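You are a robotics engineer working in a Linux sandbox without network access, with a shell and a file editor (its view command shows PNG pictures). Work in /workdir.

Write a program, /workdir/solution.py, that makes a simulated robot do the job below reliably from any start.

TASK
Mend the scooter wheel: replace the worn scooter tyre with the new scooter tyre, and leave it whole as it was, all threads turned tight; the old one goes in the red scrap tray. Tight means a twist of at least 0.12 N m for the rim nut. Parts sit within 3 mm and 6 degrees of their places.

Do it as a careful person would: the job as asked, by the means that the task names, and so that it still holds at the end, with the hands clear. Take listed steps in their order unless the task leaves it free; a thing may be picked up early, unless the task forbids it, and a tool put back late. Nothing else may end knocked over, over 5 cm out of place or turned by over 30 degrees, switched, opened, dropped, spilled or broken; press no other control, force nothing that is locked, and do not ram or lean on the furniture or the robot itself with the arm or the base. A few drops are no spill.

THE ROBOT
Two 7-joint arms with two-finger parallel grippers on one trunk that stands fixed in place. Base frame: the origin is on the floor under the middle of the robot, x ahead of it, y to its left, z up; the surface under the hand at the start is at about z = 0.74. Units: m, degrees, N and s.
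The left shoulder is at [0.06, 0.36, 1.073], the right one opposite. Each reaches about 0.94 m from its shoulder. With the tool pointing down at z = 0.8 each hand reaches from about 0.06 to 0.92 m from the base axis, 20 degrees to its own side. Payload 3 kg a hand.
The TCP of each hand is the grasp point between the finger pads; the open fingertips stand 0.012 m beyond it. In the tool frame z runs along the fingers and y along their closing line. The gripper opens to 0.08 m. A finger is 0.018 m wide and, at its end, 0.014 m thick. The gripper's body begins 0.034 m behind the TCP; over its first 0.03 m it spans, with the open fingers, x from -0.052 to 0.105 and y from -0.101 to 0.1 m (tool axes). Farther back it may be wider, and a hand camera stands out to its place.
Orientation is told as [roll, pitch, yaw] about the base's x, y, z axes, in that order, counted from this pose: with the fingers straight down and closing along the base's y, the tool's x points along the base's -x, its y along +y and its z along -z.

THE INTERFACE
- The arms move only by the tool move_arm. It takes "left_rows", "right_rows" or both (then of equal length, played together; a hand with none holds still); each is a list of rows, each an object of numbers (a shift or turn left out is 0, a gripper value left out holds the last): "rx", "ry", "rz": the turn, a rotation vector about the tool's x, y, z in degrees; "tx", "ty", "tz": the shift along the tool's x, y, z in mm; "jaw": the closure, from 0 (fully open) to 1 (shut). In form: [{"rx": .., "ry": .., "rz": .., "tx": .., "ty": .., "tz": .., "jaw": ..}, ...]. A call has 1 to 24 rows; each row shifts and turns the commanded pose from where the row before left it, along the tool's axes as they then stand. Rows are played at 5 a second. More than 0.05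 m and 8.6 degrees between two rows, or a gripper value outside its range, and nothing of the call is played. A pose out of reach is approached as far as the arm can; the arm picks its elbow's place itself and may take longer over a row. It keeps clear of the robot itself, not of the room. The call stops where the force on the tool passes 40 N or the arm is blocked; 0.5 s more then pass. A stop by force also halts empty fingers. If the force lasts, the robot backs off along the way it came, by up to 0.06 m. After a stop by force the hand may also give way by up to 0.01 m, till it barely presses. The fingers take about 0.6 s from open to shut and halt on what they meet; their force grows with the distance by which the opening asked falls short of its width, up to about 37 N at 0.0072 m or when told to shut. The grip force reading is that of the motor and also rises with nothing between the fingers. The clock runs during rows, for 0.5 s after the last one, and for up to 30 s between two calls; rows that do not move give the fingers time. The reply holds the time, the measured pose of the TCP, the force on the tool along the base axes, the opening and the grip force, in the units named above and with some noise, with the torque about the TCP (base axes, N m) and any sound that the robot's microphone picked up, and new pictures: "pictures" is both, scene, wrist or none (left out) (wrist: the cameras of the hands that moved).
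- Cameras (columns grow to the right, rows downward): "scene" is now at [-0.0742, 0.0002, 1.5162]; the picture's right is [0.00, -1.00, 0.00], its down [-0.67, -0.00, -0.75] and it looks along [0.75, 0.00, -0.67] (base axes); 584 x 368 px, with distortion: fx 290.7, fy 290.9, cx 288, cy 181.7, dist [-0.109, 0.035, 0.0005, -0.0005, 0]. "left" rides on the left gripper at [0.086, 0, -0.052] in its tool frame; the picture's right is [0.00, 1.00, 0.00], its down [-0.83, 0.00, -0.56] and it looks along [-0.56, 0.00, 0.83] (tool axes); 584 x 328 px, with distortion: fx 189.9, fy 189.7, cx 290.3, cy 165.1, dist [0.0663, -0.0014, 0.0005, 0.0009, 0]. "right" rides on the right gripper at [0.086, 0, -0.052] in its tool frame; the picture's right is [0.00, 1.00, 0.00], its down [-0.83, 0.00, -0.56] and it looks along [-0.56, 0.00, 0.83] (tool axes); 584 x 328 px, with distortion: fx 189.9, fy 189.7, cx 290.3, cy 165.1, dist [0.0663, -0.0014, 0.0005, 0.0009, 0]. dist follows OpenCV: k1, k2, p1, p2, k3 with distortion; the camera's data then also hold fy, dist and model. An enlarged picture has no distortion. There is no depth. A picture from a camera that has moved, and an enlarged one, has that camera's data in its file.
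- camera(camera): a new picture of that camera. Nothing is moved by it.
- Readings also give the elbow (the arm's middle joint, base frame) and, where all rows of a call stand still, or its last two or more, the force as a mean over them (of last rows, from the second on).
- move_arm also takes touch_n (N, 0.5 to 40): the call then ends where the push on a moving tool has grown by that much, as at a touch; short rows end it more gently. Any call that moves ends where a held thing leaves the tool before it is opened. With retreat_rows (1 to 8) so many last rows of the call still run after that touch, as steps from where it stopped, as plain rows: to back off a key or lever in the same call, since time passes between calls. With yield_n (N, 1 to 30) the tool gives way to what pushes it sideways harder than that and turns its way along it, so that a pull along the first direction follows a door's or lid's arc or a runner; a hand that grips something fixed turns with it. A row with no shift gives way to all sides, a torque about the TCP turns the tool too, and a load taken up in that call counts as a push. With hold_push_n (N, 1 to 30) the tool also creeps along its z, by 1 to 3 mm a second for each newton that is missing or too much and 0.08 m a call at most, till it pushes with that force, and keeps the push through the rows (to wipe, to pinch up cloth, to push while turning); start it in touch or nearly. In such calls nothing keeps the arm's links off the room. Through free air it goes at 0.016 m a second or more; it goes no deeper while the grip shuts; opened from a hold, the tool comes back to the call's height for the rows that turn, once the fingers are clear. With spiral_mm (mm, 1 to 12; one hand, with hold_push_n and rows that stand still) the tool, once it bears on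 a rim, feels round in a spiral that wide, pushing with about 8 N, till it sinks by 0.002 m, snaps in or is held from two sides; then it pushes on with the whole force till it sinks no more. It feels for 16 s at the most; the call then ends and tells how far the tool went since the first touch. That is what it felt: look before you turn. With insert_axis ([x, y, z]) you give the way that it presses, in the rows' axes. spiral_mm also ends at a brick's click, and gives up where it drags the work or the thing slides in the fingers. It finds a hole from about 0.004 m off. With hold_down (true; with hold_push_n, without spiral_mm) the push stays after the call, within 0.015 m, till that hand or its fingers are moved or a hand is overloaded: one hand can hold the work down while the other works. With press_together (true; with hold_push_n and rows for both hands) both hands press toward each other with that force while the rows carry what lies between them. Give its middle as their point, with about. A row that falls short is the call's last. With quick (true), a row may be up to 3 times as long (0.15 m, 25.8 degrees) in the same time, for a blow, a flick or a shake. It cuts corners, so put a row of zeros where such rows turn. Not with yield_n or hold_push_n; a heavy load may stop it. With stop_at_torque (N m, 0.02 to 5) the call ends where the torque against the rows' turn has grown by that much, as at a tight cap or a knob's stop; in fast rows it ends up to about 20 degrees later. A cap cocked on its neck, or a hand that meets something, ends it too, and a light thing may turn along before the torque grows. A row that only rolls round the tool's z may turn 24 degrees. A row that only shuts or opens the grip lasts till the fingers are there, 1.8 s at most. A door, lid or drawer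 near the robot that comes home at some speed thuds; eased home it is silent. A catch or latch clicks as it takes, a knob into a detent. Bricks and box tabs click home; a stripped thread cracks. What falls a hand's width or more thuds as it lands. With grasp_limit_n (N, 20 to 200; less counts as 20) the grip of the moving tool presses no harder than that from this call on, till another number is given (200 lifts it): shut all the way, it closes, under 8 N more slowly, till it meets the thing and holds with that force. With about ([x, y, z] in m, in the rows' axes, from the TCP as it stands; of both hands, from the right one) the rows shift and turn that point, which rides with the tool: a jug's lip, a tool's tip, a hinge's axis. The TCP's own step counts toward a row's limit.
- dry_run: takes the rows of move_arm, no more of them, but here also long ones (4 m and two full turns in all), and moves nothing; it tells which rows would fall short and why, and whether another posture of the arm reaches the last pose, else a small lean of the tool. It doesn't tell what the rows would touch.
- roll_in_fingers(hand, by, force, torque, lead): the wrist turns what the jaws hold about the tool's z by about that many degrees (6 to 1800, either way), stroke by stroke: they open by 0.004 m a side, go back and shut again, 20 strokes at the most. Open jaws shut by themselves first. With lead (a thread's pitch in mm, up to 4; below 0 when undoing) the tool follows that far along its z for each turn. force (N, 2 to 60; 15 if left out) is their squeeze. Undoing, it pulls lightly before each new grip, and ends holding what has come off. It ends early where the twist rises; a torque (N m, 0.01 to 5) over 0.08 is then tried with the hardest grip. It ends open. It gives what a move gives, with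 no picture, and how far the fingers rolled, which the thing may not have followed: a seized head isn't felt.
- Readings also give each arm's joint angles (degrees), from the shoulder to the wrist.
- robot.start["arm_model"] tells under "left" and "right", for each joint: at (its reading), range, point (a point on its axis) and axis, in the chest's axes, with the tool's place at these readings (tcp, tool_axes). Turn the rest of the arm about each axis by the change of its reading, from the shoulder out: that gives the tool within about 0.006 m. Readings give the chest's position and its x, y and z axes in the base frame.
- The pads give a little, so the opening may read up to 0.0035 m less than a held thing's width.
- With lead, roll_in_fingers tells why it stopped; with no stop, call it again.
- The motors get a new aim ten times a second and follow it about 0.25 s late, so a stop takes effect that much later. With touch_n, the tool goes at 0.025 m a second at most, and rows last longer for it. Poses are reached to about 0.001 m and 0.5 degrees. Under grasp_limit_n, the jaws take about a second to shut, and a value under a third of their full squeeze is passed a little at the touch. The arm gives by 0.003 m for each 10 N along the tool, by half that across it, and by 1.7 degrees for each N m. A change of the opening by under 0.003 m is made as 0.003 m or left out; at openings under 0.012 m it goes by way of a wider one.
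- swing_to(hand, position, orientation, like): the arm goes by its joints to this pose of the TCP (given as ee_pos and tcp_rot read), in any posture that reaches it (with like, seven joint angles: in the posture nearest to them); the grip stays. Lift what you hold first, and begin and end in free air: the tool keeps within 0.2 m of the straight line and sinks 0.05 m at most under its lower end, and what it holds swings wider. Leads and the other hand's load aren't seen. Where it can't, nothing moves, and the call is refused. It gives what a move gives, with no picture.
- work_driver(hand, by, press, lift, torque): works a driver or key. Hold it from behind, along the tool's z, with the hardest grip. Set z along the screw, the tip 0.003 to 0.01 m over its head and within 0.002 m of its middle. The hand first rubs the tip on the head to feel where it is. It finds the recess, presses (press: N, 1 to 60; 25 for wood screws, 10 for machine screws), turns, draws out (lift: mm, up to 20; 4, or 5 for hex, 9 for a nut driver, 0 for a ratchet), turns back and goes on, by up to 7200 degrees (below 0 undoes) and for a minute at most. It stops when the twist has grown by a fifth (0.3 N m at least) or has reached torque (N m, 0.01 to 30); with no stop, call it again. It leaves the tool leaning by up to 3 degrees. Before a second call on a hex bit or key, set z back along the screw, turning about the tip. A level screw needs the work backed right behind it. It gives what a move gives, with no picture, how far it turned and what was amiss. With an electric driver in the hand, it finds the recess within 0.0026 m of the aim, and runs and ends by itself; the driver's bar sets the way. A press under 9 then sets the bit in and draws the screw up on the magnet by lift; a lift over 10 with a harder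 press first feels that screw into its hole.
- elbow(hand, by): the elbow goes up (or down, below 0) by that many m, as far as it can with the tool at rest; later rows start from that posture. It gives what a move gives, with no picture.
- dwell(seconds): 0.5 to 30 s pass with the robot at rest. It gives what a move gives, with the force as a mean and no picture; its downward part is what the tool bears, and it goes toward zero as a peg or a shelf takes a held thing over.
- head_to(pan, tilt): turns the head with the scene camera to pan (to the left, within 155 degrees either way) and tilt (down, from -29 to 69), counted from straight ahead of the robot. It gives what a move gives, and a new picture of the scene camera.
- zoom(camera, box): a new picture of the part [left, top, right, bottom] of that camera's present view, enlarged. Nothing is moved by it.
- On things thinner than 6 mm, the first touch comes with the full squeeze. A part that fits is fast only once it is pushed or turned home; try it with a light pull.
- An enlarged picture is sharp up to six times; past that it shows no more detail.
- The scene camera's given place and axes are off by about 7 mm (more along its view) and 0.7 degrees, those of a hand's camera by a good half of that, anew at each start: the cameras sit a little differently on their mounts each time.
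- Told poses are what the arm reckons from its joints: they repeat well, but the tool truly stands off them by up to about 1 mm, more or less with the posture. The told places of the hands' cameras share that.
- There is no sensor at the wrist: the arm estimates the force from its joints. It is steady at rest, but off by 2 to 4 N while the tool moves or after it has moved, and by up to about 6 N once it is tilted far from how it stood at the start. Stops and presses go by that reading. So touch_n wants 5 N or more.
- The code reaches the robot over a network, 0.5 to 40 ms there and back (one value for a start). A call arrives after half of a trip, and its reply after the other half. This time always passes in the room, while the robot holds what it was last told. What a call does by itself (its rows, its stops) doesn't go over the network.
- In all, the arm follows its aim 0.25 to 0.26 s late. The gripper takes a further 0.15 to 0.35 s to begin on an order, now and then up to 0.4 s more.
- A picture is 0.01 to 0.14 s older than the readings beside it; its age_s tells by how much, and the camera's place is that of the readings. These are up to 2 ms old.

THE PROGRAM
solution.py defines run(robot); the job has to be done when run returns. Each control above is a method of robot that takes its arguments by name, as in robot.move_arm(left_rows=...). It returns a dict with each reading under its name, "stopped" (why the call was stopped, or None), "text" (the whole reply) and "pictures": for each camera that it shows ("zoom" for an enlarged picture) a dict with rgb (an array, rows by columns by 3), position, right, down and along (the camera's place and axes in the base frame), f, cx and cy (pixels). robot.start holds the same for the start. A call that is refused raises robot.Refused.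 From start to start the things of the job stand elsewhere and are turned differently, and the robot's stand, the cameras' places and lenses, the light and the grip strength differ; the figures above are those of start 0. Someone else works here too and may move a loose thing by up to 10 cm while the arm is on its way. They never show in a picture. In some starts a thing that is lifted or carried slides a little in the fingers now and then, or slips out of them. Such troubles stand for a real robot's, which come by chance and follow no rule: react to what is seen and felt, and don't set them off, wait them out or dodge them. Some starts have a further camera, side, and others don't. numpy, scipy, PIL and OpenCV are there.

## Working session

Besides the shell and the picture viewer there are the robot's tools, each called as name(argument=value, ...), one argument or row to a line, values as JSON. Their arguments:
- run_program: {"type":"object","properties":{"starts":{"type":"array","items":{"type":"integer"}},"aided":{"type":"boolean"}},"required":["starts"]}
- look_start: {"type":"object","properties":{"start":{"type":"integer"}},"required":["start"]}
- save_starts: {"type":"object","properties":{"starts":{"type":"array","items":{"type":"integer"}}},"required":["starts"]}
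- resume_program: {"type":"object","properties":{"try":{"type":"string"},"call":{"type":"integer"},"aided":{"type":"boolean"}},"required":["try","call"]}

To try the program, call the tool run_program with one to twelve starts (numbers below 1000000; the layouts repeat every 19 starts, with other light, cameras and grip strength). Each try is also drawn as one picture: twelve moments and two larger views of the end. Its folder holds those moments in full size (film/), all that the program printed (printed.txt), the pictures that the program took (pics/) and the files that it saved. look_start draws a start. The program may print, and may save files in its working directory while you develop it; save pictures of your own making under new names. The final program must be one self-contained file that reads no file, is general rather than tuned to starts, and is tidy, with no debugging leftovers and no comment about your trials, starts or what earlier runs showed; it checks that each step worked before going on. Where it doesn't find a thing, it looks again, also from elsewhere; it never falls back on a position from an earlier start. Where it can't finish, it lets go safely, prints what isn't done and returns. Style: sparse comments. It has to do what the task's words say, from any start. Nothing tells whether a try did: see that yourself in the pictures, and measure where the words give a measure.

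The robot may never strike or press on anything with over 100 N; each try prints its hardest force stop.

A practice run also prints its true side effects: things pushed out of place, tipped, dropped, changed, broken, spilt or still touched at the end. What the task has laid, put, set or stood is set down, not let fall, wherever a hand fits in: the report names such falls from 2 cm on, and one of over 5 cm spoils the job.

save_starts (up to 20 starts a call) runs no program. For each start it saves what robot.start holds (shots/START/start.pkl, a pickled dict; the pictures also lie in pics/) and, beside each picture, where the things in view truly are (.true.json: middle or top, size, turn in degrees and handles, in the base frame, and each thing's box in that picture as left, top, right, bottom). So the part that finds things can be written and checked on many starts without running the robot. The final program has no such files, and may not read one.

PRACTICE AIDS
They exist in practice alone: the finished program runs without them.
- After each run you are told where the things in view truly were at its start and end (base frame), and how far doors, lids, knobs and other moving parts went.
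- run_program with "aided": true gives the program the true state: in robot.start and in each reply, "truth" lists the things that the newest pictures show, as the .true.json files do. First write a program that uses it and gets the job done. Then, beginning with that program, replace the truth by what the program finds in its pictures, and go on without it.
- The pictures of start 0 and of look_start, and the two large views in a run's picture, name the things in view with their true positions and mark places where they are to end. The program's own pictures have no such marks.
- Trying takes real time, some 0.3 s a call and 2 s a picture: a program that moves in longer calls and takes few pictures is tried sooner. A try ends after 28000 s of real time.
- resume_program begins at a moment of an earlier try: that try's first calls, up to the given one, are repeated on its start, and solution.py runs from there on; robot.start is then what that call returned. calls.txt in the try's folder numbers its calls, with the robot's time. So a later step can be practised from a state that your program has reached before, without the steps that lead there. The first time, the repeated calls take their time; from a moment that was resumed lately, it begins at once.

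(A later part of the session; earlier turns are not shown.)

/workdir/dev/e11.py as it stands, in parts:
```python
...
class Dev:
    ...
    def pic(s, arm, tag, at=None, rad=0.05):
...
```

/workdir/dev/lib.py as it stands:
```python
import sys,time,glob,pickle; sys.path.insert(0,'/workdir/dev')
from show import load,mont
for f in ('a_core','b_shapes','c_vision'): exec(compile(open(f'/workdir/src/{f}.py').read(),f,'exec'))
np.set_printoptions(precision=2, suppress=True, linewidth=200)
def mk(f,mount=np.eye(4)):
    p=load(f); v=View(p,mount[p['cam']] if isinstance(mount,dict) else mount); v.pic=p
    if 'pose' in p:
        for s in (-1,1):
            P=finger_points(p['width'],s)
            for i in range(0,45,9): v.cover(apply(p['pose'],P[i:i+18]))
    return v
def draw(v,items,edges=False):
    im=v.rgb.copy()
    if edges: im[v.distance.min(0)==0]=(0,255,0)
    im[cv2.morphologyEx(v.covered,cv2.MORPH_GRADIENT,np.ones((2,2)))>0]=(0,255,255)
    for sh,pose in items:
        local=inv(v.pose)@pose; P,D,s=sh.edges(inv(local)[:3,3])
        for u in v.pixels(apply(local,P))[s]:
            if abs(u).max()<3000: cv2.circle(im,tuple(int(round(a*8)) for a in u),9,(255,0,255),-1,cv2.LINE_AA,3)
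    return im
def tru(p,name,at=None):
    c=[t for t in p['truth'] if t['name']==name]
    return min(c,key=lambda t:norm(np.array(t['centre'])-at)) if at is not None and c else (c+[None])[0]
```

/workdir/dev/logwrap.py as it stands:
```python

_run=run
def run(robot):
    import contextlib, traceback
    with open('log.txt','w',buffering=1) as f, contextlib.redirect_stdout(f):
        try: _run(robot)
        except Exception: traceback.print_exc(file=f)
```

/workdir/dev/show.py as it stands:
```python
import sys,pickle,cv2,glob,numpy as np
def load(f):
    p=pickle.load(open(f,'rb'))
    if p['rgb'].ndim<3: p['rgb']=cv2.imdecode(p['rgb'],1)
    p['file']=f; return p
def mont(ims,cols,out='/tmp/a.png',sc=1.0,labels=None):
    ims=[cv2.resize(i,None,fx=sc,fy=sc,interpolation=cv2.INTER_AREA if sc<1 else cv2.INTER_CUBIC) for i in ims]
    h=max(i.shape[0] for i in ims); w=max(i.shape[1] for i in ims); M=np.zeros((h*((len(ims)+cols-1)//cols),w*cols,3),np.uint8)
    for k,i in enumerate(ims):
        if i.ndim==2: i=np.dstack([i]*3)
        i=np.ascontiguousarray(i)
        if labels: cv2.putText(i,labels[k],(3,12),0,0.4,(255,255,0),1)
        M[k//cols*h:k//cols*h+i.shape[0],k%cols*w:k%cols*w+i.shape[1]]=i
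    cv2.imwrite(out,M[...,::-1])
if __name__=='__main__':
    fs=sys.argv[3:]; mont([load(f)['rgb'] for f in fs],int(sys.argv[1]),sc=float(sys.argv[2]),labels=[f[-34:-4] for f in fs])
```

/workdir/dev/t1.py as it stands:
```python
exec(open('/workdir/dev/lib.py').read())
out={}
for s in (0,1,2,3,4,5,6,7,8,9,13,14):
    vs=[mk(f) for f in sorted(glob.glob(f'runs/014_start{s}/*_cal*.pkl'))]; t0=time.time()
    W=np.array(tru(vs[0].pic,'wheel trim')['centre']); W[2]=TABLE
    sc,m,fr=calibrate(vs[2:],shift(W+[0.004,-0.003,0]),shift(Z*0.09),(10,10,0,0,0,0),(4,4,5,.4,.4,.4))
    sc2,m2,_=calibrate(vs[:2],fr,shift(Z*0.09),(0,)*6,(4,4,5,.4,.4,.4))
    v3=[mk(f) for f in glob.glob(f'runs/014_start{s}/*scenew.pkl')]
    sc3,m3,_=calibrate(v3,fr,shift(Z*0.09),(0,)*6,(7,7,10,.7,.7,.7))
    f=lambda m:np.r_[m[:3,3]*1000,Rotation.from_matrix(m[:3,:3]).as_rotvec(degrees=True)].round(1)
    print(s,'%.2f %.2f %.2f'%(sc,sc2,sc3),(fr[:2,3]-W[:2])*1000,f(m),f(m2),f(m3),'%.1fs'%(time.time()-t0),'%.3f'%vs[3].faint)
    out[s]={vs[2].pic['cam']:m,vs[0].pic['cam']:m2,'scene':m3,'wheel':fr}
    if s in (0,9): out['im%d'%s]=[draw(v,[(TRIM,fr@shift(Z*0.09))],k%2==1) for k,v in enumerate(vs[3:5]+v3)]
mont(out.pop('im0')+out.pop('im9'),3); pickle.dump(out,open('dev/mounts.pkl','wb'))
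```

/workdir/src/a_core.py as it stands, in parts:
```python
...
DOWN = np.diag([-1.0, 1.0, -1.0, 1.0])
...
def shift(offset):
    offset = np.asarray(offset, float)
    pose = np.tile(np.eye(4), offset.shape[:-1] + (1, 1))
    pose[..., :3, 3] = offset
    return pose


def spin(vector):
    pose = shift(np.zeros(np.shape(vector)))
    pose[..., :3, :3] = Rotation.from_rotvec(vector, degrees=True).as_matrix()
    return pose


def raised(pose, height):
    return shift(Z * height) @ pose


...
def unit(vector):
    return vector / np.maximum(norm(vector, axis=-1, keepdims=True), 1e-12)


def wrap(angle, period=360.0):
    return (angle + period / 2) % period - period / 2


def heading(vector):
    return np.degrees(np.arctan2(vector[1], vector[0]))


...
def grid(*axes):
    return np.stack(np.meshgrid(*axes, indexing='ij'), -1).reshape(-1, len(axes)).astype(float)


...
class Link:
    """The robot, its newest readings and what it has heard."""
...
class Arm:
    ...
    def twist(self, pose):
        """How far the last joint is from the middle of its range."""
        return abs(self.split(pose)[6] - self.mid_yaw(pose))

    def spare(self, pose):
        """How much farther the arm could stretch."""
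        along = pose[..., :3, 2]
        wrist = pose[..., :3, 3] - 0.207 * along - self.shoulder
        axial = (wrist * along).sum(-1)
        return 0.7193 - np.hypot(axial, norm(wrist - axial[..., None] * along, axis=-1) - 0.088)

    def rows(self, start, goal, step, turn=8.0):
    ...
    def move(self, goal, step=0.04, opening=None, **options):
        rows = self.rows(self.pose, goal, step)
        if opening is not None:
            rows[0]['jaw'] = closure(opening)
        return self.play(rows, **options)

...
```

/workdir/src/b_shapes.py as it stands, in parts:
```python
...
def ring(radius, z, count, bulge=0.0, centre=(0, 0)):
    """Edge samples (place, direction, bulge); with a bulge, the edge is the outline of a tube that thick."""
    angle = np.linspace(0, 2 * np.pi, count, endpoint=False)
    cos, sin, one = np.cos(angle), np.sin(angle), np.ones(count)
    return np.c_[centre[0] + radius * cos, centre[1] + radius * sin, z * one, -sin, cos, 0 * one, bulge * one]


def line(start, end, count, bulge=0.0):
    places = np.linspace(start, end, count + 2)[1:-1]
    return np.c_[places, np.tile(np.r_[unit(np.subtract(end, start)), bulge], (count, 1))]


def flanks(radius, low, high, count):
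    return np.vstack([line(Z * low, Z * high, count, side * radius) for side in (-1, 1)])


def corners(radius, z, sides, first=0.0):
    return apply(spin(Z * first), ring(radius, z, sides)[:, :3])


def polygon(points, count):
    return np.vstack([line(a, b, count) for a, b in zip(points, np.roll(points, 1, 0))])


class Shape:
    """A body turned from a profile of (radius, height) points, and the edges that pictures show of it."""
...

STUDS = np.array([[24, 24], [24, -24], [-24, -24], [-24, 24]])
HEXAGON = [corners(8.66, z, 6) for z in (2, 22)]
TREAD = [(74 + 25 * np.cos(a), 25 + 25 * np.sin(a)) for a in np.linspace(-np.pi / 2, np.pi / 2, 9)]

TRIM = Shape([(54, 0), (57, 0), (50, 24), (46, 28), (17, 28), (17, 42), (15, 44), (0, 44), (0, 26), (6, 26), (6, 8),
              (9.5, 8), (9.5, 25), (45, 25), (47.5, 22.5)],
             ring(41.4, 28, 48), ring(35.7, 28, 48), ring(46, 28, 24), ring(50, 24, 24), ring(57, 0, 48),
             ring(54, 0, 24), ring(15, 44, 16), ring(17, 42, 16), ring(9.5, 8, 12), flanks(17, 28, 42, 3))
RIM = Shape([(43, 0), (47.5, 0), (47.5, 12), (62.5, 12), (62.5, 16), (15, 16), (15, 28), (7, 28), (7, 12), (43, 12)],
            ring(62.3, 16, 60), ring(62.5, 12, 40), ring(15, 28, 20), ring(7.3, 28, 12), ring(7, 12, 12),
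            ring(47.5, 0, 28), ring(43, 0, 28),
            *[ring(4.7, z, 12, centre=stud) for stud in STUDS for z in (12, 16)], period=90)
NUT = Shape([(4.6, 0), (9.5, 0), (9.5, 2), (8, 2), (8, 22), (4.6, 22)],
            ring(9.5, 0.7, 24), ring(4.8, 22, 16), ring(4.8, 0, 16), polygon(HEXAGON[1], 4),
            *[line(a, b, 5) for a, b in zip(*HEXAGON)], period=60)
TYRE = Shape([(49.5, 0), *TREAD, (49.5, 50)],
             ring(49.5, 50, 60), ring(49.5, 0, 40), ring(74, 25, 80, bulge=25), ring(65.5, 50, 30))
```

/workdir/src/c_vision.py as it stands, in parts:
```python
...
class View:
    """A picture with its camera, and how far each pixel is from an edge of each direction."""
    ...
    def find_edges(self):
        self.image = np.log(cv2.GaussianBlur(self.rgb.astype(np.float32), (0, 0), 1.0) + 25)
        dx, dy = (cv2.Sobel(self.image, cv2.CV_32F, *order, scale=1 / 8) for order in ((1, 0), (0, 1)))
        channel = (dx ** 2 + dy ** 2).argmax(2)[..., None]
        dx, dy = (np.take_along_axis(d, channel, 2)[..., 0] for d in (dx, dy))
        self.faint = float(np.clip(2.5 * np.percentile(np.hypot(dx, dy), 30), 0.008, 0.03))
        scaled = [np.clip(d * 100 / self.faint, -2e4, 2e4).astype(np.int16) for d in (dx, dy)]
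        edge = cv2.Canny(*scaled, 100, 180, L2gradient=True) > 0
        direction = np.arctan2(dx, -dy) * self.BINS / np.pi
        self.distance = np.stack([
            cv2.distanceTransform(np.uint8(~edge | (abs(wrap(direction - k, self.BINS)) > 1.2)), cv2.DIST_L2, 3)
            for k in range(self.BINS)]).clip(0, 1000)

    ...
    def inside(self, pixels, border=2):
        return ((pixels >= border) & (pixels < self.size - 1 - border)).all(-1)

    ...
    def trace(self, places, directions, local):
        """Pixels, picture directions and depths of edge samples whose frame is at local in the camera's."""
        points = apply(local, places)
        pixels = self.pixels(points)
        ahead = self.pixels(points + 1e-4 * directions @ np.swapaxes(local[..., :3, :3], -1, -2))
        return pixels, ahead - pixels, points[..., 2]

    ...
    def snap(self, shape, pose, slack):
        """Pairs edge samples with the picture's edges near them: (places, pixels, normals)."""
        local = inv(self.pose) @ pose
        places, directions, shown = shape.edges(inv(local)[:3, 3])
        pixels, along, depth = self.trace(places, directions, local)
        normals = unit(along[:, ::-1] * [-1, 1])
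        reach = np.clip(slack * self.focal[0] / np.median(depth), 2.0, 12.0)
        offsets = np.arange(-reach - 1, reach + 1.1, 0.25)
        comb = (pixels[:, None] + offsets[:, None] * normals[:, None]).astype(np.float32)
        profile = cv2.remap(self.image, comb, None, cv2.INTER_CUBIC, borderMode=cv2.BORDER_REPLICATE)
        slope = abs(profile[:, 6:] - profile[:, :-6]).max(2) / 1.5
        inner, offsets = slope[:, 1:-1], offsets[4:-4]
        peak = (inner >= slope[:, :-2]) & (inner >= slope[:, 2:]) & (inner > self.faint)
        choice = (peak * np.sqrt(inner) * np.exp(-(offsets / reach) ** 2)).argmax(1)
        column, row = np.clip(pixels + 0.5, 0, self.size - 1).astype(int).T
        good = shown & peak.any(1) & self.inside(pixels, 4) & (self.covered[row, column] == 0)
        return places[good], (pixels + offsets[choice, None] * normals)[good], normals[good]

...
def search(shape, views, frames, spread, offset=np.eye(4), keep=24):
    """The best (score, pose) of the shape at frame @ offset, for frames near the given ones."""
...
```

View /tmp/a.png

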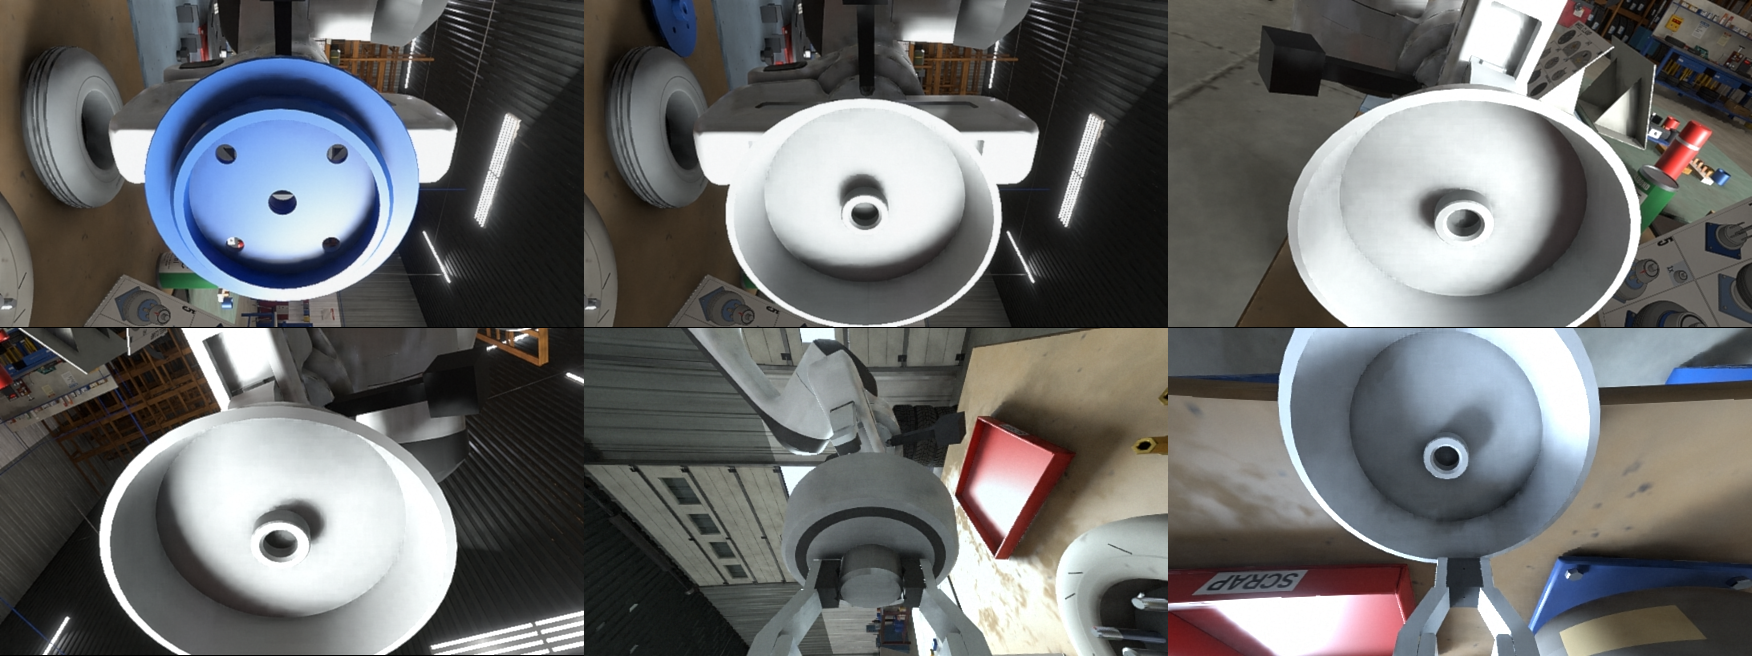

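```bash
cd /workdir && python3 - <<'E'
s=open('src/b_shapes.py').read()
s=s.replace("(50, 24), (46, 28)","(50, 26), (47, 28)").replace("ring(41.4, 28, 48), ring(35.7, 28, 48), ring(46, 28, 24), ring(50, 24, 24)","ring(41.8, 28, 48), ring(35.9, 28, 48), ring(47, 28, 24), ring(50, 26, 24)")
open('src/b_shapes.py','w').write(s)
s=open('src/c_vision.py').read()
s=s.replace("""        self.image = np.log(cv2.GaussianBlur(self.rgb.astype(np.float32), (0, 0), 1.0) + 25)
        dx, dy = (cv2.Sobel(self.image, cv2.CV_32F, *order, scale=1 / 8) for order in ((1, 0), (0, 1)))
""","""        self.image = cv2.GaussianBlur(self.rgb.astype(np.float32), (0, 0), 1.0) + 25
        level = cv2.GaussianBlur(self.image, (0, 0), 8)
        dx, dy = (cv2.Sobel(self.image, cv2.CV_32F, *order, scale=1 / 8) / level for order in ((1, 0), (0, 1)))
""").replace("slope = abs(profile[:, 6:] - profile[:, :-6]).max(2) / 1.5","slope = (abs(profile[:, 6:] - profile[:, :-6]) / profile.mean(1, keepdims=True)).max(2) / 1.5")
open('src/c_vision.py','w').write(s)
E
python3 dev/t2.py | sed -n 3,5p; python3 dev/t1.py | cut -c1-70; cat > dev/t3.py <<'E'
exec(open('/workdir/dev/lib.py').read())
from scipy.ndimage import maximum_filter
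M=pickle.load(open('dev/mounts.pkl','rb'))
def scan(items,rs,zs,n=8,bulge=0,centre=(0,0)):
    G=grid(rs,zs); a=np.linspace(0,2*np.pi,48,endpoint=False); tot=0
    P=np.stack([G[:,:1]*np.cos(a)+centre[0],G[:,:1]*np.sin(a)+centre[1],G[:,1:]+0*a],-1)/1000; D=np.c_[-np.sin(a),np.cos(a),0*a]
    for v,pose in items:
        local=inv(v.pose)@pose; Q=P+bulge/1000*unit(np.cross(D,inv(local)[:3,3]-P))
        u,al,_=v.trace(Q,D,local); c,r=np.moveaxis(np.clip(u+.5,0,v.size-1).astype(int),-1,0); k=np.round(np.arctan2(al[...,1],al[...,0])*12/np.pi).astype(int)%12
        tot=tot+(np.maximum(0,1-(v.distance[k,r,c]/1.8)**2)*v.inside(u)).mean(1)
    S=(tot/len(items)).reshape(len(rs),len(zs)); pk=np.flatnonzero(S==maximum_filter(S,(7,15))); pk=pk[np.argsort(-S.ravel()[pk])][:n]
    return [(*G[k].round(2).tolist(),round(float(S.ravel()[k]),2)) for k in pk]
if __name__=='__main__':
    a=pickle.load(open('runs/012_start0/pics.pkl','rb'))
    vs=[View(a[k],M[0]['right']) for k in ('u2','u3','u4')]
    sh=Shape([(54,0),(57,0),(50,26),(47,26)],ring(57,0,60),ring(54,0,60))
    sc,P=search(sh,vs,shift([0.663,-0.011,1.029])@spin(X*-90),(3,3,3,2,2,0)); print(sc,P[:3,3]*1000)
    print('trim under',scan([(v,P) for v in vs],np.arange(4,60,.25),np.arange(-4,36,.5),10))
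    it={'rim':[],'tyre':[],'nut':[]}
    for s in (0,1,2,3,8,13):
        for f in glob.glob(f'runs/014_start{s}/*rim_on.pkl')+glob.glob(f'runs/014_start{s}/*nuts_on.pkl'): it['rim'].append((mk(f,M[s]),M[s]['wheel']@shift(Z*0.068)))
        for f in glob.glob(f'runs/014_start{s}/*worn_on.pkl')+glob.glob(f'runs/014_start{s}/*rim_on.pkl')+glob.glob(f'runs/014_start{s}/*cal_high.pkl'): it['tyre'].append((mk(f,M[s]),M[s]['wheel']@shift(Z*0.03)))
    b=pickle.load(open('runs/008_start0/pics.pkl','rb')); it['tyre']+=[(View(b[k],M[0]['left']),M[0]['wheel']@shift(Z*0.03)) for k in ('t0z','t1z','t0','t1')]
    print('rim',scan(it['rim'],np.arange(4,66,.25),np.arange(8,48,.5)))
    print('tyre',scan(it['tyre'],np.arange(44,70,.25),np.arange(10,56,.5)))
    for bl in (20,22,25,28): print('tyre out',bl,scan(it['tyre'],np.arange(66,84,.25),np.arange(18,34,.5),1,bl))
    v=View(a['u0'],M[0]['right']); t=tru(a['u0'],'outer rim half'); print(t)
    sh=Shape([(7,12),(62.5,12),(62.5,16),(7,16)],ring(63,12,60),*[ring(4.7,12,12,centre=c) for c in STUDS])
    sc,P=search(sh,[v],shift(np.array(t['centre'])-Y*0.014)@spin(X*-90),(3,3,1,1,1,3)); print(sc,P[:3,3]*1000)
    print('rim under',scan([(v,P)],np.arange(4,66,.25),np.arange(-4,20,.5)))
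E
python3 dev/t3.py
```

```text
[41.8  27.86 35.99 27.93 46.93 28.   49.82 25.54 57.    0.   15.01 44.   17.04 41.95] [(1680, 0.24), (1680, 0.24), (1572, 0.27), (1109, 0.28), (847, 0.24), (1520, 0.34), (1383, 0.28)]
[[-0.08 -0.52 -1.23 -0.13  0.04  0.05  0.04  0.01]
 [ 0.14 -0.46 -1.25 -0.13 -0.03  0.1   0.02 -0.  ]
0 0.79 0.83 0.84 [0.23 0.16] [ 1.  -4.5 -5.5  0.2  0.4  0.1] [ 1.6 -3.
1 0.83 0.82 0.85 [-0.15 -0.24] [ 3.8 -1.6 -2.4  0.2 -0.6  0. ] [ 2.   
2 0.82 0.83 0.84 [-0.57 -1.45] [ 1.3 -3.  -8.2  0.1 -0.1 -0. ] [-2.5  
3 0.83 0.76 0.82 [-0.18 -0.04] [ 0.4 -1.9  1.4  0.1  0.2 -0.1] [-3.   
4 0.80 0.81 0.81 [0.08 0.15] [ 1.2 -6.2  0.7 -0.8  0.2 -1. ] [ 2.3  0.
5 0.80 0.82 0.79 [-0.02 -0.11] [ 0.2 -0.7  4.8 -0.   0.2  0. ] [-1.2  
6 0.68 0.76 0.79 [-0.32  0.18] [-1.4  1.8  5.   0.4 -0.6 -0.1] [ 2.   
7 0.76 0.80 0.82 [-0.13 -0.05] [-0.8 -1.2  1.9 -0.1  0.7 -0.1] [-0.4 -
8 0.81 0.82 0.87 [-0.44  0.27] [-6.3 -2.4 -3.3  0.1  0.3  0.1] [-0.6 -
9 0.79 0.83 0.83 [-0.38 -0.06] [ 0.4  4.  -7.4  0.   0.4 -0.3] [-2.7  
13 0.80 0.82 0.84 [-0.65  0.33] [ 2.3 -0.3 -2.3 -0.1 -0.5  0.6] [ 3.8 
14 0.72 0.82 0.85 [ 0.75 -0.21] [-4.8 -0.3 10.7 -0.1  0.3 -0.2] [-1.1 
0.497733214546956 [ 662.31  -13.36 1029.16]
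trim under [(6.25, 16.5, 0.49), (8.5, 19.0, 0.41), (54.0, 0.0, 0.41), (9.5, 17.5, 0.38), (57.0, 0.0, 0.34), (11.75, 23.5, 0.33), (46.0, 22.0, 0.33), (49.25, 25.5, 0.28), (45.75, 35.0, 0.24), (59.75, 5.0, 0.23)]
rim [(63.0, 15.0, 0.63), (15.0, 27.0, 0.57), (7.5, 27.5, 0.5), (6.0, 44.0, 0.46), (4.5, 46.0, 0.36), (15.0, 16.0, 0.35), (10.25, 32.0, 0.19), (6.25, 35.5, 0.19)]
tyre [(66.75, 50.0, 0.61), (63.0, 53.0, 0.54), (65.25, 50.0, 0.42), (45.75, 23.5, 0.24), (49.75, 47.0, 0.24), (61.25, 29.5, 0.17), (57.75, 55.5, 0.17), (51.0, 13.5, 0.17)]
tyre out 20 [(78.25, 30.5, 0.53)]
tyre out 22 [(76.5, 29.5, 0.52)]
tyre out 25 [(73.75, 28.0, 0.49)]
tyre out 28 [(71.0, 26.5, 0.46)]
{'name': 'outer rim half', 'centre': [0.66, 0.014, 1.029], 'size': [0.126, 0.126, 0.028], 'yaw': -179.0, 'tilt': 90, 'foot_top_z': [0.966, 1.093]}
0.8380349473114839 [ 661.33    0.24 1030.42]
rim under [(6.5, 12.5, 0.95), (43.25, 0.5, 0.94), (63.0, 12.0, 0.93), (47.25, 1.0, 0.64), (50.0, 7.5, 0.6), (42.25, 19.0, 0.52), (44.0, 12.0, 0.49), (43.75, 12.5, 0.49)]
```

```bash
cd /workdir && python3 - <<'E'
s=open('src/b_shapes.py').read()
i=s.index('STUDS =')
s=s[:i]+'''STUDS = np.array([[24, 24], [24, -24], [-24, -24], [-24, 24]])
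HEXAGON = [corners(8.66, z, 6) for z in (2, 22)]

TRIM = Shape([(54, 0), (57, 0), (50, 25.3), (47, 28), (17, 28), (17, 42), (15, 44), (0, 44), (0, 25), (6.3, 25),
              (6.3, 17), (9.5, 17), (9.5, 25), (47, 24)],
             ring(41.9, 28, 48), ring(36, 28, 48), ring(47, 28, 24), ring(50, 25.3, 24), ring(57, 0, 48),
             ring(15, 44, 16), ring(17, 42, 16), flanks(17, 28, 42, 3),
             ring(54, 0, 36), ring(9.5, 17, 16), ring(6.3, 17, 16))
RIM = Shape([(43.3, 0), (47.3, 0), (49, 12), (63, 12), (63, 16), (15, 16), (15, 28), (6.5, 28), (6.5, 12), (43.3, 12)],
            ring(63, 15, 60), ring(63, 12, 40), ring(15, 27, 20), ring(7.5, 27.5, 12), ring(6.5, 12, 12),
            ring(47.3, 0.3, 28), ring(43.3, 0.3, 28),
            *[ring(4.7, z, 12, centre=stud) for stud in STUDS for z in (12, 16)], period=90)
NUT = Shape([(4.6, 0), (9.5, 0), (9.5, 2), (8, 2), (8, 22), (4.6, 22)],
            ring(9.5, 0.7, 24), ring(4.8, 22, 16), ring(4.8, 0, 16), polygon(HEXAGON[1], 4),
            *[line(a, b, 5) for a, b in zip(*HEXAGON)], period=60)
TYRE = Shape([(50, 2), (56, 0), (79, 0), (92, 6), (99, 20), (99, 30), (92, 44), (79, 50), (56, 50), (50, 48)],
             ring(49.8, 47.5, 60), ring(49.8, 2.5, 40), ring(78.3, 30.4, 80, bulge=20), ring(66.6, 50, 30))
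'''
open('src/b_shapes.py','w').write(s)
E
cat > dev/t4.py <<'E'
__name__='x'; exec(open('/workdir/dev/t3.py').read())
it=[];nt=[];ims=[]
for s in (0,1,2,3,8,13,14,7):
    for f in glob.glob(f'runs/014_start{s}/*worn_on.pkl'): it.append((mk(f,M[s]),M[s]['wheel']@shift(Z*0.03)))
    for f in glob.glob(f'runs/014_start{s}/*_new.pkl')+glob.glob(f'runs/014_start{s}/*_new_lift.pkl')+glob.glob(f'runs/014_start{s}/*scenez.pkl'):
        v=mk(f,M[s]); c=np.array(tru(v.pic,'new scooter tyre')['centre'])-Z*.025
        sc,P=search(TYRE,[v],shift(c),(3,3,0,0,0,0)); it.append((v,P)); print('%.2f'%sc,(P[:2,3]-c[:2])*1000,end=' ')
        if s==1: ims.append(draw(v,[(TYRE,P)],True))
    print()
print('tyre',scan(it,np.arange(44,70,.25),np.arange(-4,56,.5)))
for bl in (18,20,22,25): print('tyre out',bl,scan(it,np.arange(66,84,.25),np.arange(18,34,.5),1,bl))
for s in (0,1,2,3,4,6,8,9,13,14,7):
    for f in sorted(glob.glob(f'runs/014_start{s}/*nut_parked.pkl'))[:3]:
        v=mk(f,M[s]); t=tru(v.pic,'rim nut',v.pic['pose'][:3,3]); c=np.array(t['centre'])-Z*.011
        sc,P=search(NUT,[v],shift(c)@spin(grid([0],[0],range(0,60,10))),(2,2,0,0,0,8)); nt.append((v,P)); print('%.2f'%sc,(P[:2,3]-c[:2])*1000,'%.0f'%wrap(heading(P[:3,0])-t['yaw']-30,60),end=' | ')
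    if s in (1,6,9): ims.append(draw(v,[(NUT,P)],True))
    print()
print('nut',scan(nt,np.arange(3,11,.1),np.arange(-2,25,.2)))
mont(ims,3)
E
time python3 dev/t4.py
```

```text
0.82 [0.22 0.36] 0.52 [-0.13  0.21] 0.82 [ 4.18 -0.23] 
0.85 [ 0.49 -0.2 ] 0.57 [0.31 0.15] 0.87 [ 2.52 -0.56] 
0.77 [ 0.45 -1.24] 0.55 [-0.14 -1.09] 0.86 [ 3.31 -1.23] 
0.80 [0.45 0.16] 0.50 [0.65 0.29] 0.73 [0.43 0.09] 
0.87 [ 0.4  -0.23] 0.61 [-0.45 -0.32] 0.81 [-0.45  0.06] 
0.71 [ 0.04 -0.07] 0.59 [1.16 1.06] 0.80 [ 0.66 -0.56] 
0.83 [ 1.16 -0.42] 0.46 [ 0.39 -0.56] 0.86 [ 1.73 -1.65] 
0.61 [-0.04 -0.63] 0.43 [-0.07  0.85] 0.74 [-1.37 -0.97] 
tyre [(49.5, 47.5, 0.67), (66.75, 50.0, 0.53), (65.25, 50.0, 0.51), (49.5, 3.5, 0.41), (46.5, 8.5, 0.36), (46.5, 21.5, 0.33), (47.75, 31.5, 0.26), (67.5, 33.0, 0.25)]
tyre out 18 [(80.75, 31.0, 0.51)]
tyre out 20 [(78.75, 30.5, 0.5)]
tyre out 22 [(77.5, 29.0, 0.49)]
tyre out 25 [(75.25, 27.0, 0.51)]
0.88 [-0.03  0.54] 1 | 0.82 [0.7  1.09] -0 | 0.86 [0.03 0.38] -0 | 
0.85 [-0.47  0.53] -0 | 0.85 [0.48 1.02] -1 | 0.83 [0.11 0.85] -1 | 
0.84 [-0.02 -1.45] -0 | 0.82 [-0.12 -0.98] -0 | 0.80 [-0.65 -0.96] -0 | 
0.87 [-0.07  0.1 ] 0 | 0.86 [0.26 0.59] -1 | 0.84 [-0.47  0.84] -0 | 
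0.84 [0.06 0.4 ] 0 | 0.85 [0.51 0.57] 0 | 
0.88 [-0.24  0.55] -0 | 0.86 [-0.39  1.08] -1 | 0.87 [-1.31  0.3 ] -1 | 
0.85 [-0.44  0.64] 1 | 0.81 [-0.2   0.04] 1 | 0.84 [-1.04  0.44] 1 | 
0.84 [-0.89  0.09] -0 | 
0.82 [-0.99  0.  ] -2 | 0.82 [-0.15  0.35] -1 | 0.88 [-0.18  0.72] -2 | 
0.77 [0.64 1.94] 0 | 0.80 [-0.98  0.33] -0 | 0.77 [0.31 1.04] -1 | 
0.78 [-0.31 -0.69] 1 | 0.81 [-0.17 -1.2 ] 1 | 0.82 [-0.2  -1.25] 1 | 
nut [(4.2, 22.0, 0.55), (9.5, 1.6, 0.5), (9.0, 3.6, 0.48), (7.6, 21.8, 0.43), (6.9, 22.6, 0.41), (8.0, -1.2, 0.37), (8.0, 1.8, 0.37), (5.3, 20.4, 0.33)]
real	0m25.120s
user	0m23.410s
sys	0m1.193s
```

View /tmp/a.png

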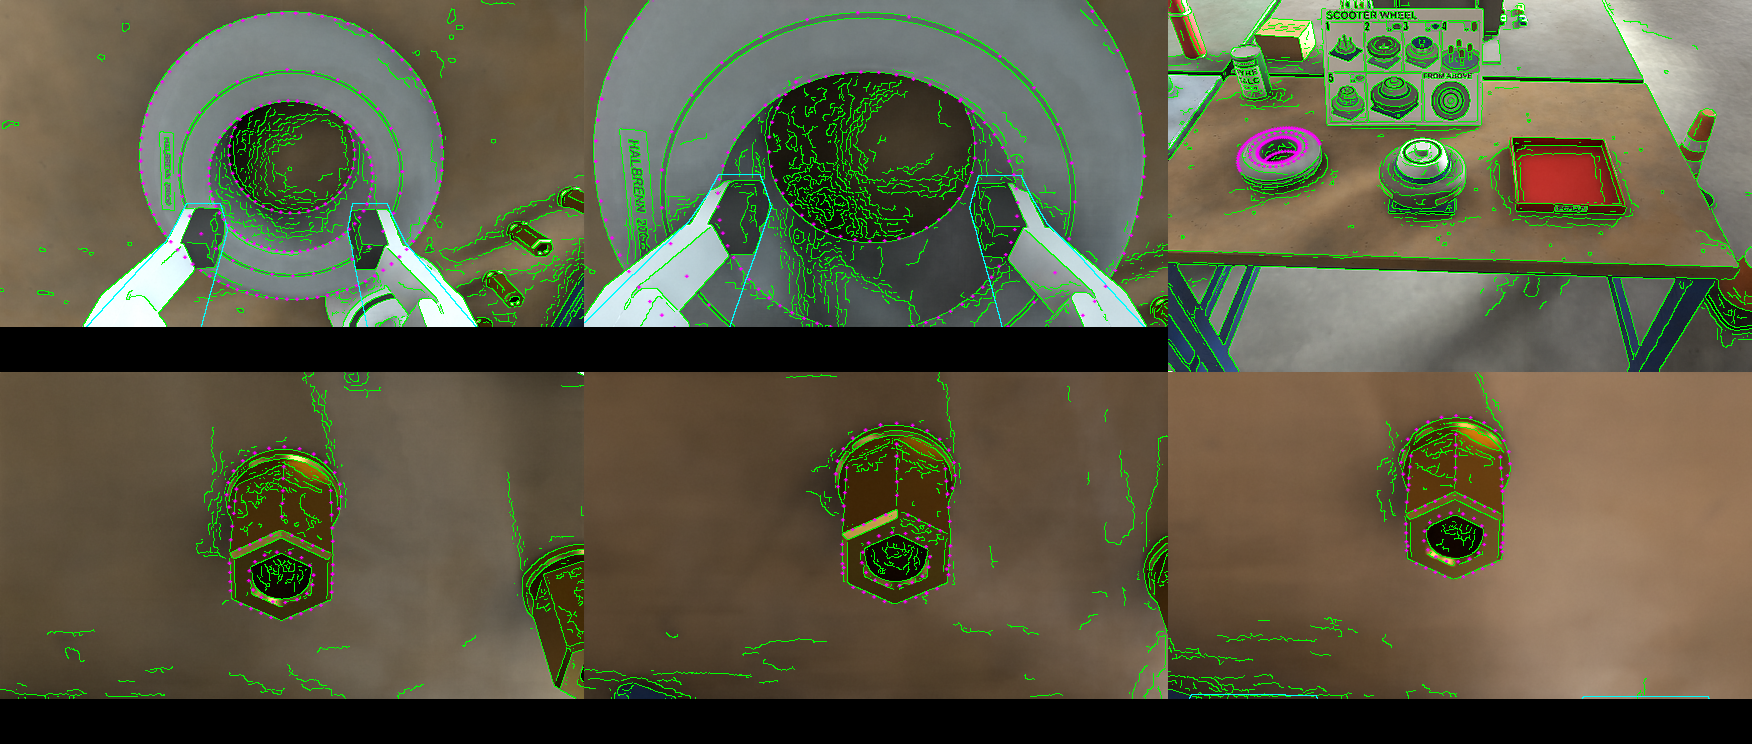

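```bash
cd /workdir && cat > dev/e12.py <<'E'

import time
def T(x,y,z,yaw=0,lean=0): return shift([x,y,z])@spin(Z*yaw)@DOWN@spin(Y*lean)
def run(robot):
    link=Link(robot); L=Arm(link,'left'); R=Arm(link,'right'); R.move(R.rest); seen=set()
    L.move(T(0.7,0.15,0.9))
    for xy in ((0.64,0.22),(0.64,-0.13),(0.78,0.2),(0.62,0.5)):
      for lean in (60,45,-30):
        out=[]
        for d in range(-180,180,20):
            h=heading(np.array(xy)-L.shoulder[:2]); g=T(*xy,0.757,h+d+(180 if lean>0 else 0),lean)
            if L.spare(g)<0: continue
            m=raised(g,0.15); rows=L.rows(L.pose,m,0.2,20)+L.rows(m,g,0.08); t0=time.time()
            r=robot.dry_run(left_rows=rows); key=''.join(c for c in r['text'] if not c.isdigit())[:50]
            if key not in seen and len(seen)<6: seen.add(key); print({k:v for k,v in r.items()},time.time()-t0)
            out.append('%d(%.0f,%.0f):%s'%(d,L.spare(g)*1000,L.twist(g),len(r['text'])))
        print(xy,lean,' '.join(out))
E
cat src/a_core.py dev/e12.py dev/logwrap.py > solution.py
```

```text
(no output)
```

run_program(
  starts=[0],
  aided=true,
)

```text
start 0: the program ran to its end; ended at 8 s after 168 calls; force stops 0; side effects: none; picture: runs/015_start0/film.png
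truly, at the start (base frame, m): new scooter tyre middle [0.746, 0.354, 0.765], turned 102.0 degrees; outer rim half middle [0.74, 0.03, 0.822], turned -90.0 degrees; wheel trim middle [0.74, 0.03, 0.852], turned -90.0 degrees; worn scooter tyre middle [0.74, 0.03, 0.795], turned -90.0 degrees; red scrap tray top [0.8, -0.3, 0.744], turned -90.0 degrees
truly, at the end (base frame, m): new scooter tyre middle [0.746, 0.354, 0.765], turned 102.0 degrees; outer rim half middle [0.74, 0.03, 0.822], turned -90.0 degrees; wheel trim middle [0.74, 0.03, 0.852], turned -90.0 degrees; worn scooter tyre middle [0.74, 0.03, 0.795], turned -90.0 degrees; red scrap tray top [0.8, -0.3, 0.744], turned -90.0 degrees; leaflet middle [1.068, 0.156, 0.873], turned -100.0 degrees
```

```bash
cd /workdir && cut -c1-700 runs/015_start0/log.txt
```

```text
{'stopped': None, 'text': 'every row is in reach', 'every row is in reach': '', 'truth': [{'name': 'new scooter tyre', 'centre': [0.746, 0.354, 0.765], 'size': [0.198, 0.198, 0.05], 'yaw': 102.0, 'tilt': 0, 'foot_top_z': [0.74, 0.79]}, {'name': 'outer rim half', 'centre': [0.74, 0.03, 0.822], 'size': [0.126, 0.126, 0.028], 'yaw': -90.0, 'tilt': 0, 'foot_top_z': [0.808, 0.836]}, {'name': 'wheel trim', 'centre': [0.74, 0.03, 0.852], 'size': [0.114, 0.114, 0.044], 'yaw': -90.0, 'tilt': 0, 'foot_top_z': [0.83, 0.874]}, {'name': 'worn scooter tyre', 'centre': [0.74, 0.03, 0.795], 'size': [0.198, 0.198, 0.05], 'yaw': -90.0, 'tilt': 0, 'foot_top_z': [0.77, 0.82]}, {'name': 'red scrap tray', 'top': 
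{'stopped': None, 'text': 'left hand would fall short: row 14, 15 (row 14: joint 2, 5 at its end (1 is at the shoulder); short by 0.012 m and 1.0 degrees; no clear posture reaches the last pose from here; it does with the tool turned by [7.0, -2.0, 13.0] degrees about the base axes)', 'left hand would fall short': 'row 14, 15 (row 14: joint 2, 5 at its end (1 is at the shoulder); short by 0.012 m and 1.0 degrees; no clear posture reaches the last pose from here; it does with the tool turned by [7.0, -2.0, 13.0] degrees about the base axes)', 'truth': [{'name': 'new scooter tyre', 'centre': [0.746, 0.354, 0.765], 'size': [0.198, 0.198, 0.05], 'yaw': 102.0, 'tilt': 0, 'foot_top_z': [0.74, 0.79
(0.64, 0.22) 60 -140(17,85):21 -120(63,105):21 -100(119,125):21 -80(178,145):21 -60(229,165):21 -40(262,175):21 -20(268,155):21 0(247,135):256 20(268,115):21 40(262,95):21 60(229,75):21 80(178,55):21 100(119,35):21 120(63,15):21 140(17,5):21
(0.64, 0.22) 45 -180(30,45):21 -160(39,65):21 -140(63,85):21 -120(101,105):21 -100(146,125):21 -80(193,145):21 -60(234,165):21 -40(261,175):21 -20(269,155):21 0(267,135):21 20(269,115):21 40(261,95):21 60(234,75):21 80(193,55):21 100(146,35):21 120(101,15):21 140(63,5):21 160(39,25):21
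(0.64, 0.22) -30 -180(88,135):21 -160(94,115):21 -140(112,95):21 -120(138,75):21 -100(169,55):21 -80(202,35):21 -60(231,15):21 -40(251,5):21 -20(262,25):21 0(265,45):21 20(262,65):21 40(251,85):21 60(231,105):21 80(202,125):21 100(169,145):21 120(138,165):21 140(112,175):21 160(94,155):21
{'stopped': None, 'text': 'left hand would fall short: row 19 (row 19: joint 2, 7 at its end (1 is at the shoulder); short by 0.066 m and 1.0 degrees; another posture of the arm reaches the last pose)', 'left hand would fall short': 'row 19 (row 19: joint 2, 7 at its end (1 is at the shoulder); short by 0.066 m and 1.0 degrees; another posture of the arm reaches the last pose)', 'truth': [{'name': 'new scooter tyre', 'centre': [0.746, 0.354, 0.765], 'size': [0.198, 0.198, 0.05], 'yaw': 102.0, 'tilt': 0, 'foot_top_z': [0.74, 0.79]}, {'name': 'outer rim half', 'centre': [0.74, 0.03, 0.822], 'size': [0.126, 0.126, 0.028], 'yaw': -90.0, 'tilt': 0, 'foot_top_z': [0.808, 0.836]}, {'name': 'wheel t
{'stopped': None, 'text': 'left hand would fall short: row 17 (row 17: joint 5 at its end (1 is at the shoulder); short by 0.004 m and 0.0 degrees; another posture of the arm reaches the last pose)', 'left hand would fall short': 'row 17 (row 17: joint 5 at its end (1 is at the shoulder); short by 0.004 m and 0.0 degrees; another posture of the arm reaches the last pose)', 'truth': [{'name': 'new scooter tyre', 'centre': [0.746, 0.354, 0.765], 'size': [0.198, 0.198, 0.05], 'yaw': 102.0, 'tilt': 0, 'foot_top_z': [0.74, 0.79]}, {'name': 'outer rim half', 'centre': [0.74, 0.03, 0.822], 'size': [0.126, 0.126, 0.028], 'yaw': -90.0, 'tilt': 0, 'foot_top_z': [0.808, 0.836]}, {'name': 'wheel trim', 
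(0.64, -0.13) 60 -80(28,145):21 -60(80,165):21 -40(113,175):173 -20(121,155):21 0(110,135):170 20(121,115):21 40(113,95):21 60(80,75):21 80(28,55):21
(0.64, -0.13) 45 -80(39,145):21 -60(81,165):21 -40(109,175):21 -20(121,155):21 0(122,135):21 20(121,115):21 40(109,95):21 60(81,75):21 80(39,55):21
(0.64, -0.13) -30 -100(12,55):21 -80(45,35):21 -60(75,15):21 -40(96,5):21 -20(109,25):21 0(112,45):21 20(109,65):21 40(96,85):21 60(75,105):21 80(45,125):21 100(12,145):21
(0.78, 0.2) 60 -80(48,145):21 -60(100,165):21 -40(134,175):173 -20(141,155):21 0(130,135):248 20(141,115):21 40(134,95):21 60(100,75):21 80(48,55):21
(0.78, 0.2) 45 -100(12,125):21 -80(60,145):21 -60(102,165):21 -40(130,175):21 -20(141,155):21 0(142,135):21 20(141,115):21 40(130,95):21 60(102,75):21 80(60,55):21 100(12,35):21
(0.78, 0.2) -30 -120(0,75):21 -100(33,55):21 -80(66,35):21 -60(96,15):21 -40(117,5):21 -20(129,25):21 0(133,45):21 20(129,65):21 40(117,85):21 60(96,105):21 80(66,125):21 100(33,145):21 120(0,165):21
{'stopped': None, 'text': 'left hand would fall short: row 13, 14 (row 13: joint 5 at its end (1 is at the shoulder); short by 0.025 m and 0.0 degrees; no clear posture reaches the last pose from here; it does with the tool turned by [7.0, 2.0, 13.0] degrees about the base axes)', 'left hand would fall short': 'row 13, 14 (row 13: joint 5 at its end (1 is at the shoulder); short by 0.025 m and 0.0 degrees; no clear posture reaches the last pose from here; it does with the tool turned by [7.0, 2.0, 13.0] degrees about the base axes)', 'truth': [{'name': 'new scooter tyre', 'centre': [0.746, 0.354, 0.765], 'size': [0.198, 0.198, 0.05], 'yaw': 102.0, 'tilt': 0, 'foot_top_z': [0.74, 0.79]}, {'na
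(0.62, 0.5) 60 -160(5,65):21 -140(35,85):21 -120(81,105):21 -100(137,125):21 -80(195,145):21 -60(246,165):21 -40(279,175):21 -20(285,155):173 0(263,135):252 20(285,115):21 40(279,95):21 60(246,75):21 80(195,55):21 100(137,35):21 120(81,15):21 140(35,5):21 160(5,25):21
(0.62, 0.5) 45 -180(49,45):21 -160(58,65):21 -140(82,85):21 -120(119,105):21 -100(164,125):21 -80(211,145):21 -60(252,165):21 -40(278,175):21 -20(286,155):21 0(284,135):21 20(286,115):21 40(278,95):21 60(252,75):21 80(211,55):21 100(164,35):21 120(119,15):21 140(82,5):21 160(58,25):21
(0.62, 0.5) -30 -180(108,135):21 -160(114,115):21 -140(131,95):21 -120(157,75):21 -100(188,55):21 -80(221,35):21 -60(249,15):21 -40(269,5):21 -20(280,25):21 0(283,45):21 20(280,65):21 40(269,85):21 60(249,105):21 80(221,125):21 100(188,145):21 120(157,165):21 140(131,175):21 160(114,155):21
```

```bash
cd /workdir && python3 - <<'E'
s=open('src/b_shapes.py').read()
s=s.replace("HEXAGON = [corners(8.66, z, 6) for z in (2, 22)]","HEXAGON = [corners(8.66, z, 6) for z in (2, 21.3)]")
s=s.replace("""NUT = Shape([(4.6, 0), (9.5, 0), (9.5, 2), (8, 2), (8, 22), (4.6, 22)],
            ring(9.5, 0.7, 24), ring(4.8, 22, 16), ring(4.8, 0, 16), polygon(HEXAGON[1], 4),
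""","""NUT = Shape([(4.2, 0), (9.5, 0), (9.5, 1.8), (8, 2.5), (8, 21.5), (4.2, 21.5)],
            ring(9.5, 1.2, 28), ring(4.25, 21.8, 16), ring(4.25, 0, 16), polygon(HEXAGON[1], 4),
""")
s=s.replace("ring(49.8, 47.5, 60), ring(49.8, 2.5, 40), ring(78.3, 30.4, 80, bulge=20), ring(66.6, 50, 30))","""ring(49.5, 47.5, 60), ring(49.5, 3, 40), ring(75.2, 26.8, 80, bulge=25), ring(66.7, 50, 30))
HUB = Shape([(0, 0), (63, 0), (63, 30), (48, 30), (48, 53), (6, 53), (6, 112), (4.5, 114), (0, 114)])
STUD = Shape([(0, 0), (4, 0), (4, 100), (0, 100)])
TRAY = Shape([(0, 0), (120, 0), (120, 4), (0, 4)],
             *[polygon(corners(half * np.sqrt(2), 28, 4, 45), 20) for half in (120, 115)], period=90)""")
open('src/b_shapes.py','w').write(s)
s=open('src/c_vision.py').read()
a=s.index("        self.image = cv2"); b=s.index("        direction = np.arctan2(dx")
s=s[:a]+'''        self.image = cv2.GaussianBlur(self.rgb.astype(np.float32), (0, 0), 1.0)
        dx, dy = (cv2.Sobel(self.image, cv2.CV_32F, *order, scale=1 / 8) for order in ((1, 0), (0, 1)))
        grain = np.percentile(np.hypot(dx, dy), 30)
        self.faint = np.maximum(0.012 * (cv2.GaussianBlur(self.image, (0, 0), 8) + 30), float(min(3.5 * grain, 3)))
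        dx, dy = dx / self.faint, dy / self.faint
        channel = (dx ** 2 + dy ** 2).argmax(2)[..., None]
        dx, dy = (np.take_along_axis(d, channel, 2)[..., 0] for d in (dx, dy))
        edge = cv2.Canny(np.int16(100 * dx), np.int16(100 * dy), 100, 180, L2gradient=True) > 0
'''+s[b:]
s=s.replace("""        slope = (abs(profile[:, 6:] - profile[:, :-6]) / profile.mean(1, keepdims=True)).max(2) / 1.5
""","""        column, row = np.clip(pixels + 0.5, 0, self.size - 1).astype(int).T
        slope = (abs(profile[:, 6:] - profile[:, :-6]) / self.faint[row, column, None]).max(2) / 1.5
""").replace("(inner > self.faint)","(inner > 1)").replace("""        column, row = np.clip(pixels + 0.5, 0, self.size - 1).astype(int).T
        good =""","        good =")
open('src/c_vision.py','w').write(s)
E
sed -i "s/,'%.3f'%vs\[3\].faint//" dev/t1.py; python3 dev/t1.py | cut -c1-32 | tr '\n' ';'; cat > dev/t5.py <<'E'
exec(open('/workdir/dev/lib.py').read())
M=pickle.load(open('dev/mounts.pkl','rb')); print()
def f6(m): return np.r_[m[:3,3]*1000,Rotation.from_matrix(m[:3,:3]).as_rotvec(degrees=True)]
for name,tag,sh,h,spread in (('rim nut','nut',NUT,0.0245,(1.5,.3,1.5,.5,3,1)),('wheel trim','trim',TRIM,0.0425,(1.5,.3,1.5,.5,3,0)),('outer rim half','rim',RIM,0.0298,(1.5,.3,1.5,.5,3,2))):
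  R=[]
  for s in M:
    r=[]
    for f in sorted(glob.glob(f'runs/014_start{s}/0[0-4]*_{tag}_l*.pkl'))[:4]:
        v=mk(f,M[s]); T=v.pic['pose']; off=inv(shift(Z*h)@DOWN); sc,P=search(sh,[v],T,spread,off)
        t=tru(v.pic,name,T[:3,3]); e=T[:3,:3].T@((P@sh.middle)[:3,3]-t['centre'])*1000
        r.append(np.r_[sc,f6(inv(T@off)@P),e])
    R+=r
    if tag=='nut': print(s,np.mean(r,0),np.std(r,0)[:7])
  R=np.array(R); print(name,'min',R[:,0].min().round(2),'mean',R.mean(0),'std',R.std(0))
E
python3 dev/t5.py
```

```text
0 0.80 0.84 0.85 [0.24 0.16] [ 0;1 0.84 0.84 0.86 [-0.15 -0.25] [;2 0.83 0.84 0.85 [-0.57 -1.45] [;3 0.84 0.77 0.82 [-0.18 -0.04] [;4 0.79 0.83 0.84 [0.08 0.15] [ 1;5 0.82 0.83 0.79 [-0.03 -0.11] [;6 0.70 0.79 0.80 [-0.32  0.18] [;7 0.78 0.81 0.86 [-0.12 -0.05] [;8 0.82 0.84 0.87 [-0.43  0.28] [;9 0.80 0.85 0.85 [-0.38 -0.06] [;13 0.80 0.82 0.83 [-0.65  0.33] ;14 0.73 0.83 0.85 [ 0.73 -0.23] ;
0 [ 0.87 -2.48  0.11  2.14 -0.27 -0.96  0.43  2.22  0.32 -1.21] [0.04 0.11 0.11 0.17 0.15 0.13 0.23]
1 [ 0.88 -1.46  0.07  1.97 -0.3  -1.1  -0.46  1.37 -0.07 -0.82] [0.04 1.3  0.26 0.72 0.27 0.78 0.38]
2 [ 0.88 -0.69  0.27  2.37  0.78 -1.23 -0.05  0.43 -0.73 -0.82] [0.03 1.64 0.06 1.42 0.27 0.64 0.49]
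3 [ 0.86 -1.91 -0.17  2.35 -0.72 -0.95  0.35  2.03  0.08 -1.37] [0.03 0.36 0.13 0.05 0.17 0.17 0.3 ]
4 [ 0.86 -2.53 -0.24  2.18 -0.28 -1.43  0.7   2.44  0.14 -0.96] [0.05 0.11 0.13 0.24 0.47 0.13 0.26]
5 [ 0.88 -2.23  0.06  1.57  0.19 -0.52  0.41  1.99  0.01 -1.15] [0.01 0.29 0.17 0.18 0.33 0.2  0.27]
6 [ 0.9  -1.35  0.06  2.27 -0.15 -0.47  0.04  1.75  0.01 -1.45] [0.03 0.32 0.12 0.14 0.14 0.11 0.1 ]
7 [ 0.84 -0.64 -0.18  1.85 -0.02 -1.23  0.94  1.06 -0.45 -0.72] [0.03 1.65 0.25 0.93 0.11 0.49 0.27]
8 [ 0.85 -1.08 -0.    2.28  0.13 -1.34  1.46  1.19 -0.24 -0.78] [0.05 1.54 0.13 0.79 0.07 0.84 0.58]
9 [ 0.89 -1.63 -0.07  2.35 -0.06 -0.6   0.79  1.58 -0.36 -1.03] [0.01 0.19 0.17 0.07 0.15 0.11 0.2 ]
13 [ 0.89 -3.07  0.42  1.79 -0.03 -0.55 -0.75  1.77  0.97 -1.04] [0.02 0.22 0.23 0.21 0.18 0.13 0.27]
14 [ 0.88 -1.76 -0.15  1.28  0.3  -1.26  0.4   1.8  -0.06 -0.3 ] [0.03 0.23 0.07 0.16 0.48 0.11 0.11]
rim nut min 0.76 mean [ 0.87 -1.73  0.02  2.04 -0.04 -0.99  0.34  1.63 -0.02 -0.97] std [0.04 1.18 0.25 0.69 0.45 0.54 0.67 0.98 0.52 0.63]
wheel trim min 0.75 mean [ 0.79 -0.25 -0.05  0.19 -0.02  0.22  0.    0.03 -0.22  0.19] std [0.02 0.34 0.23 0.51 0.15 0.52 0.   0.43 0.66 0.44]
outer rim half min 0.65 mean [ 0.7  -0.18 -0.13 -0.62 -0.19  0.69 -0.17  0.13 -0.1   0.23] std [0.03 0.66 0.25 1.05 0.3  1.73 0.62 0.6  0.55 0.67]
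```

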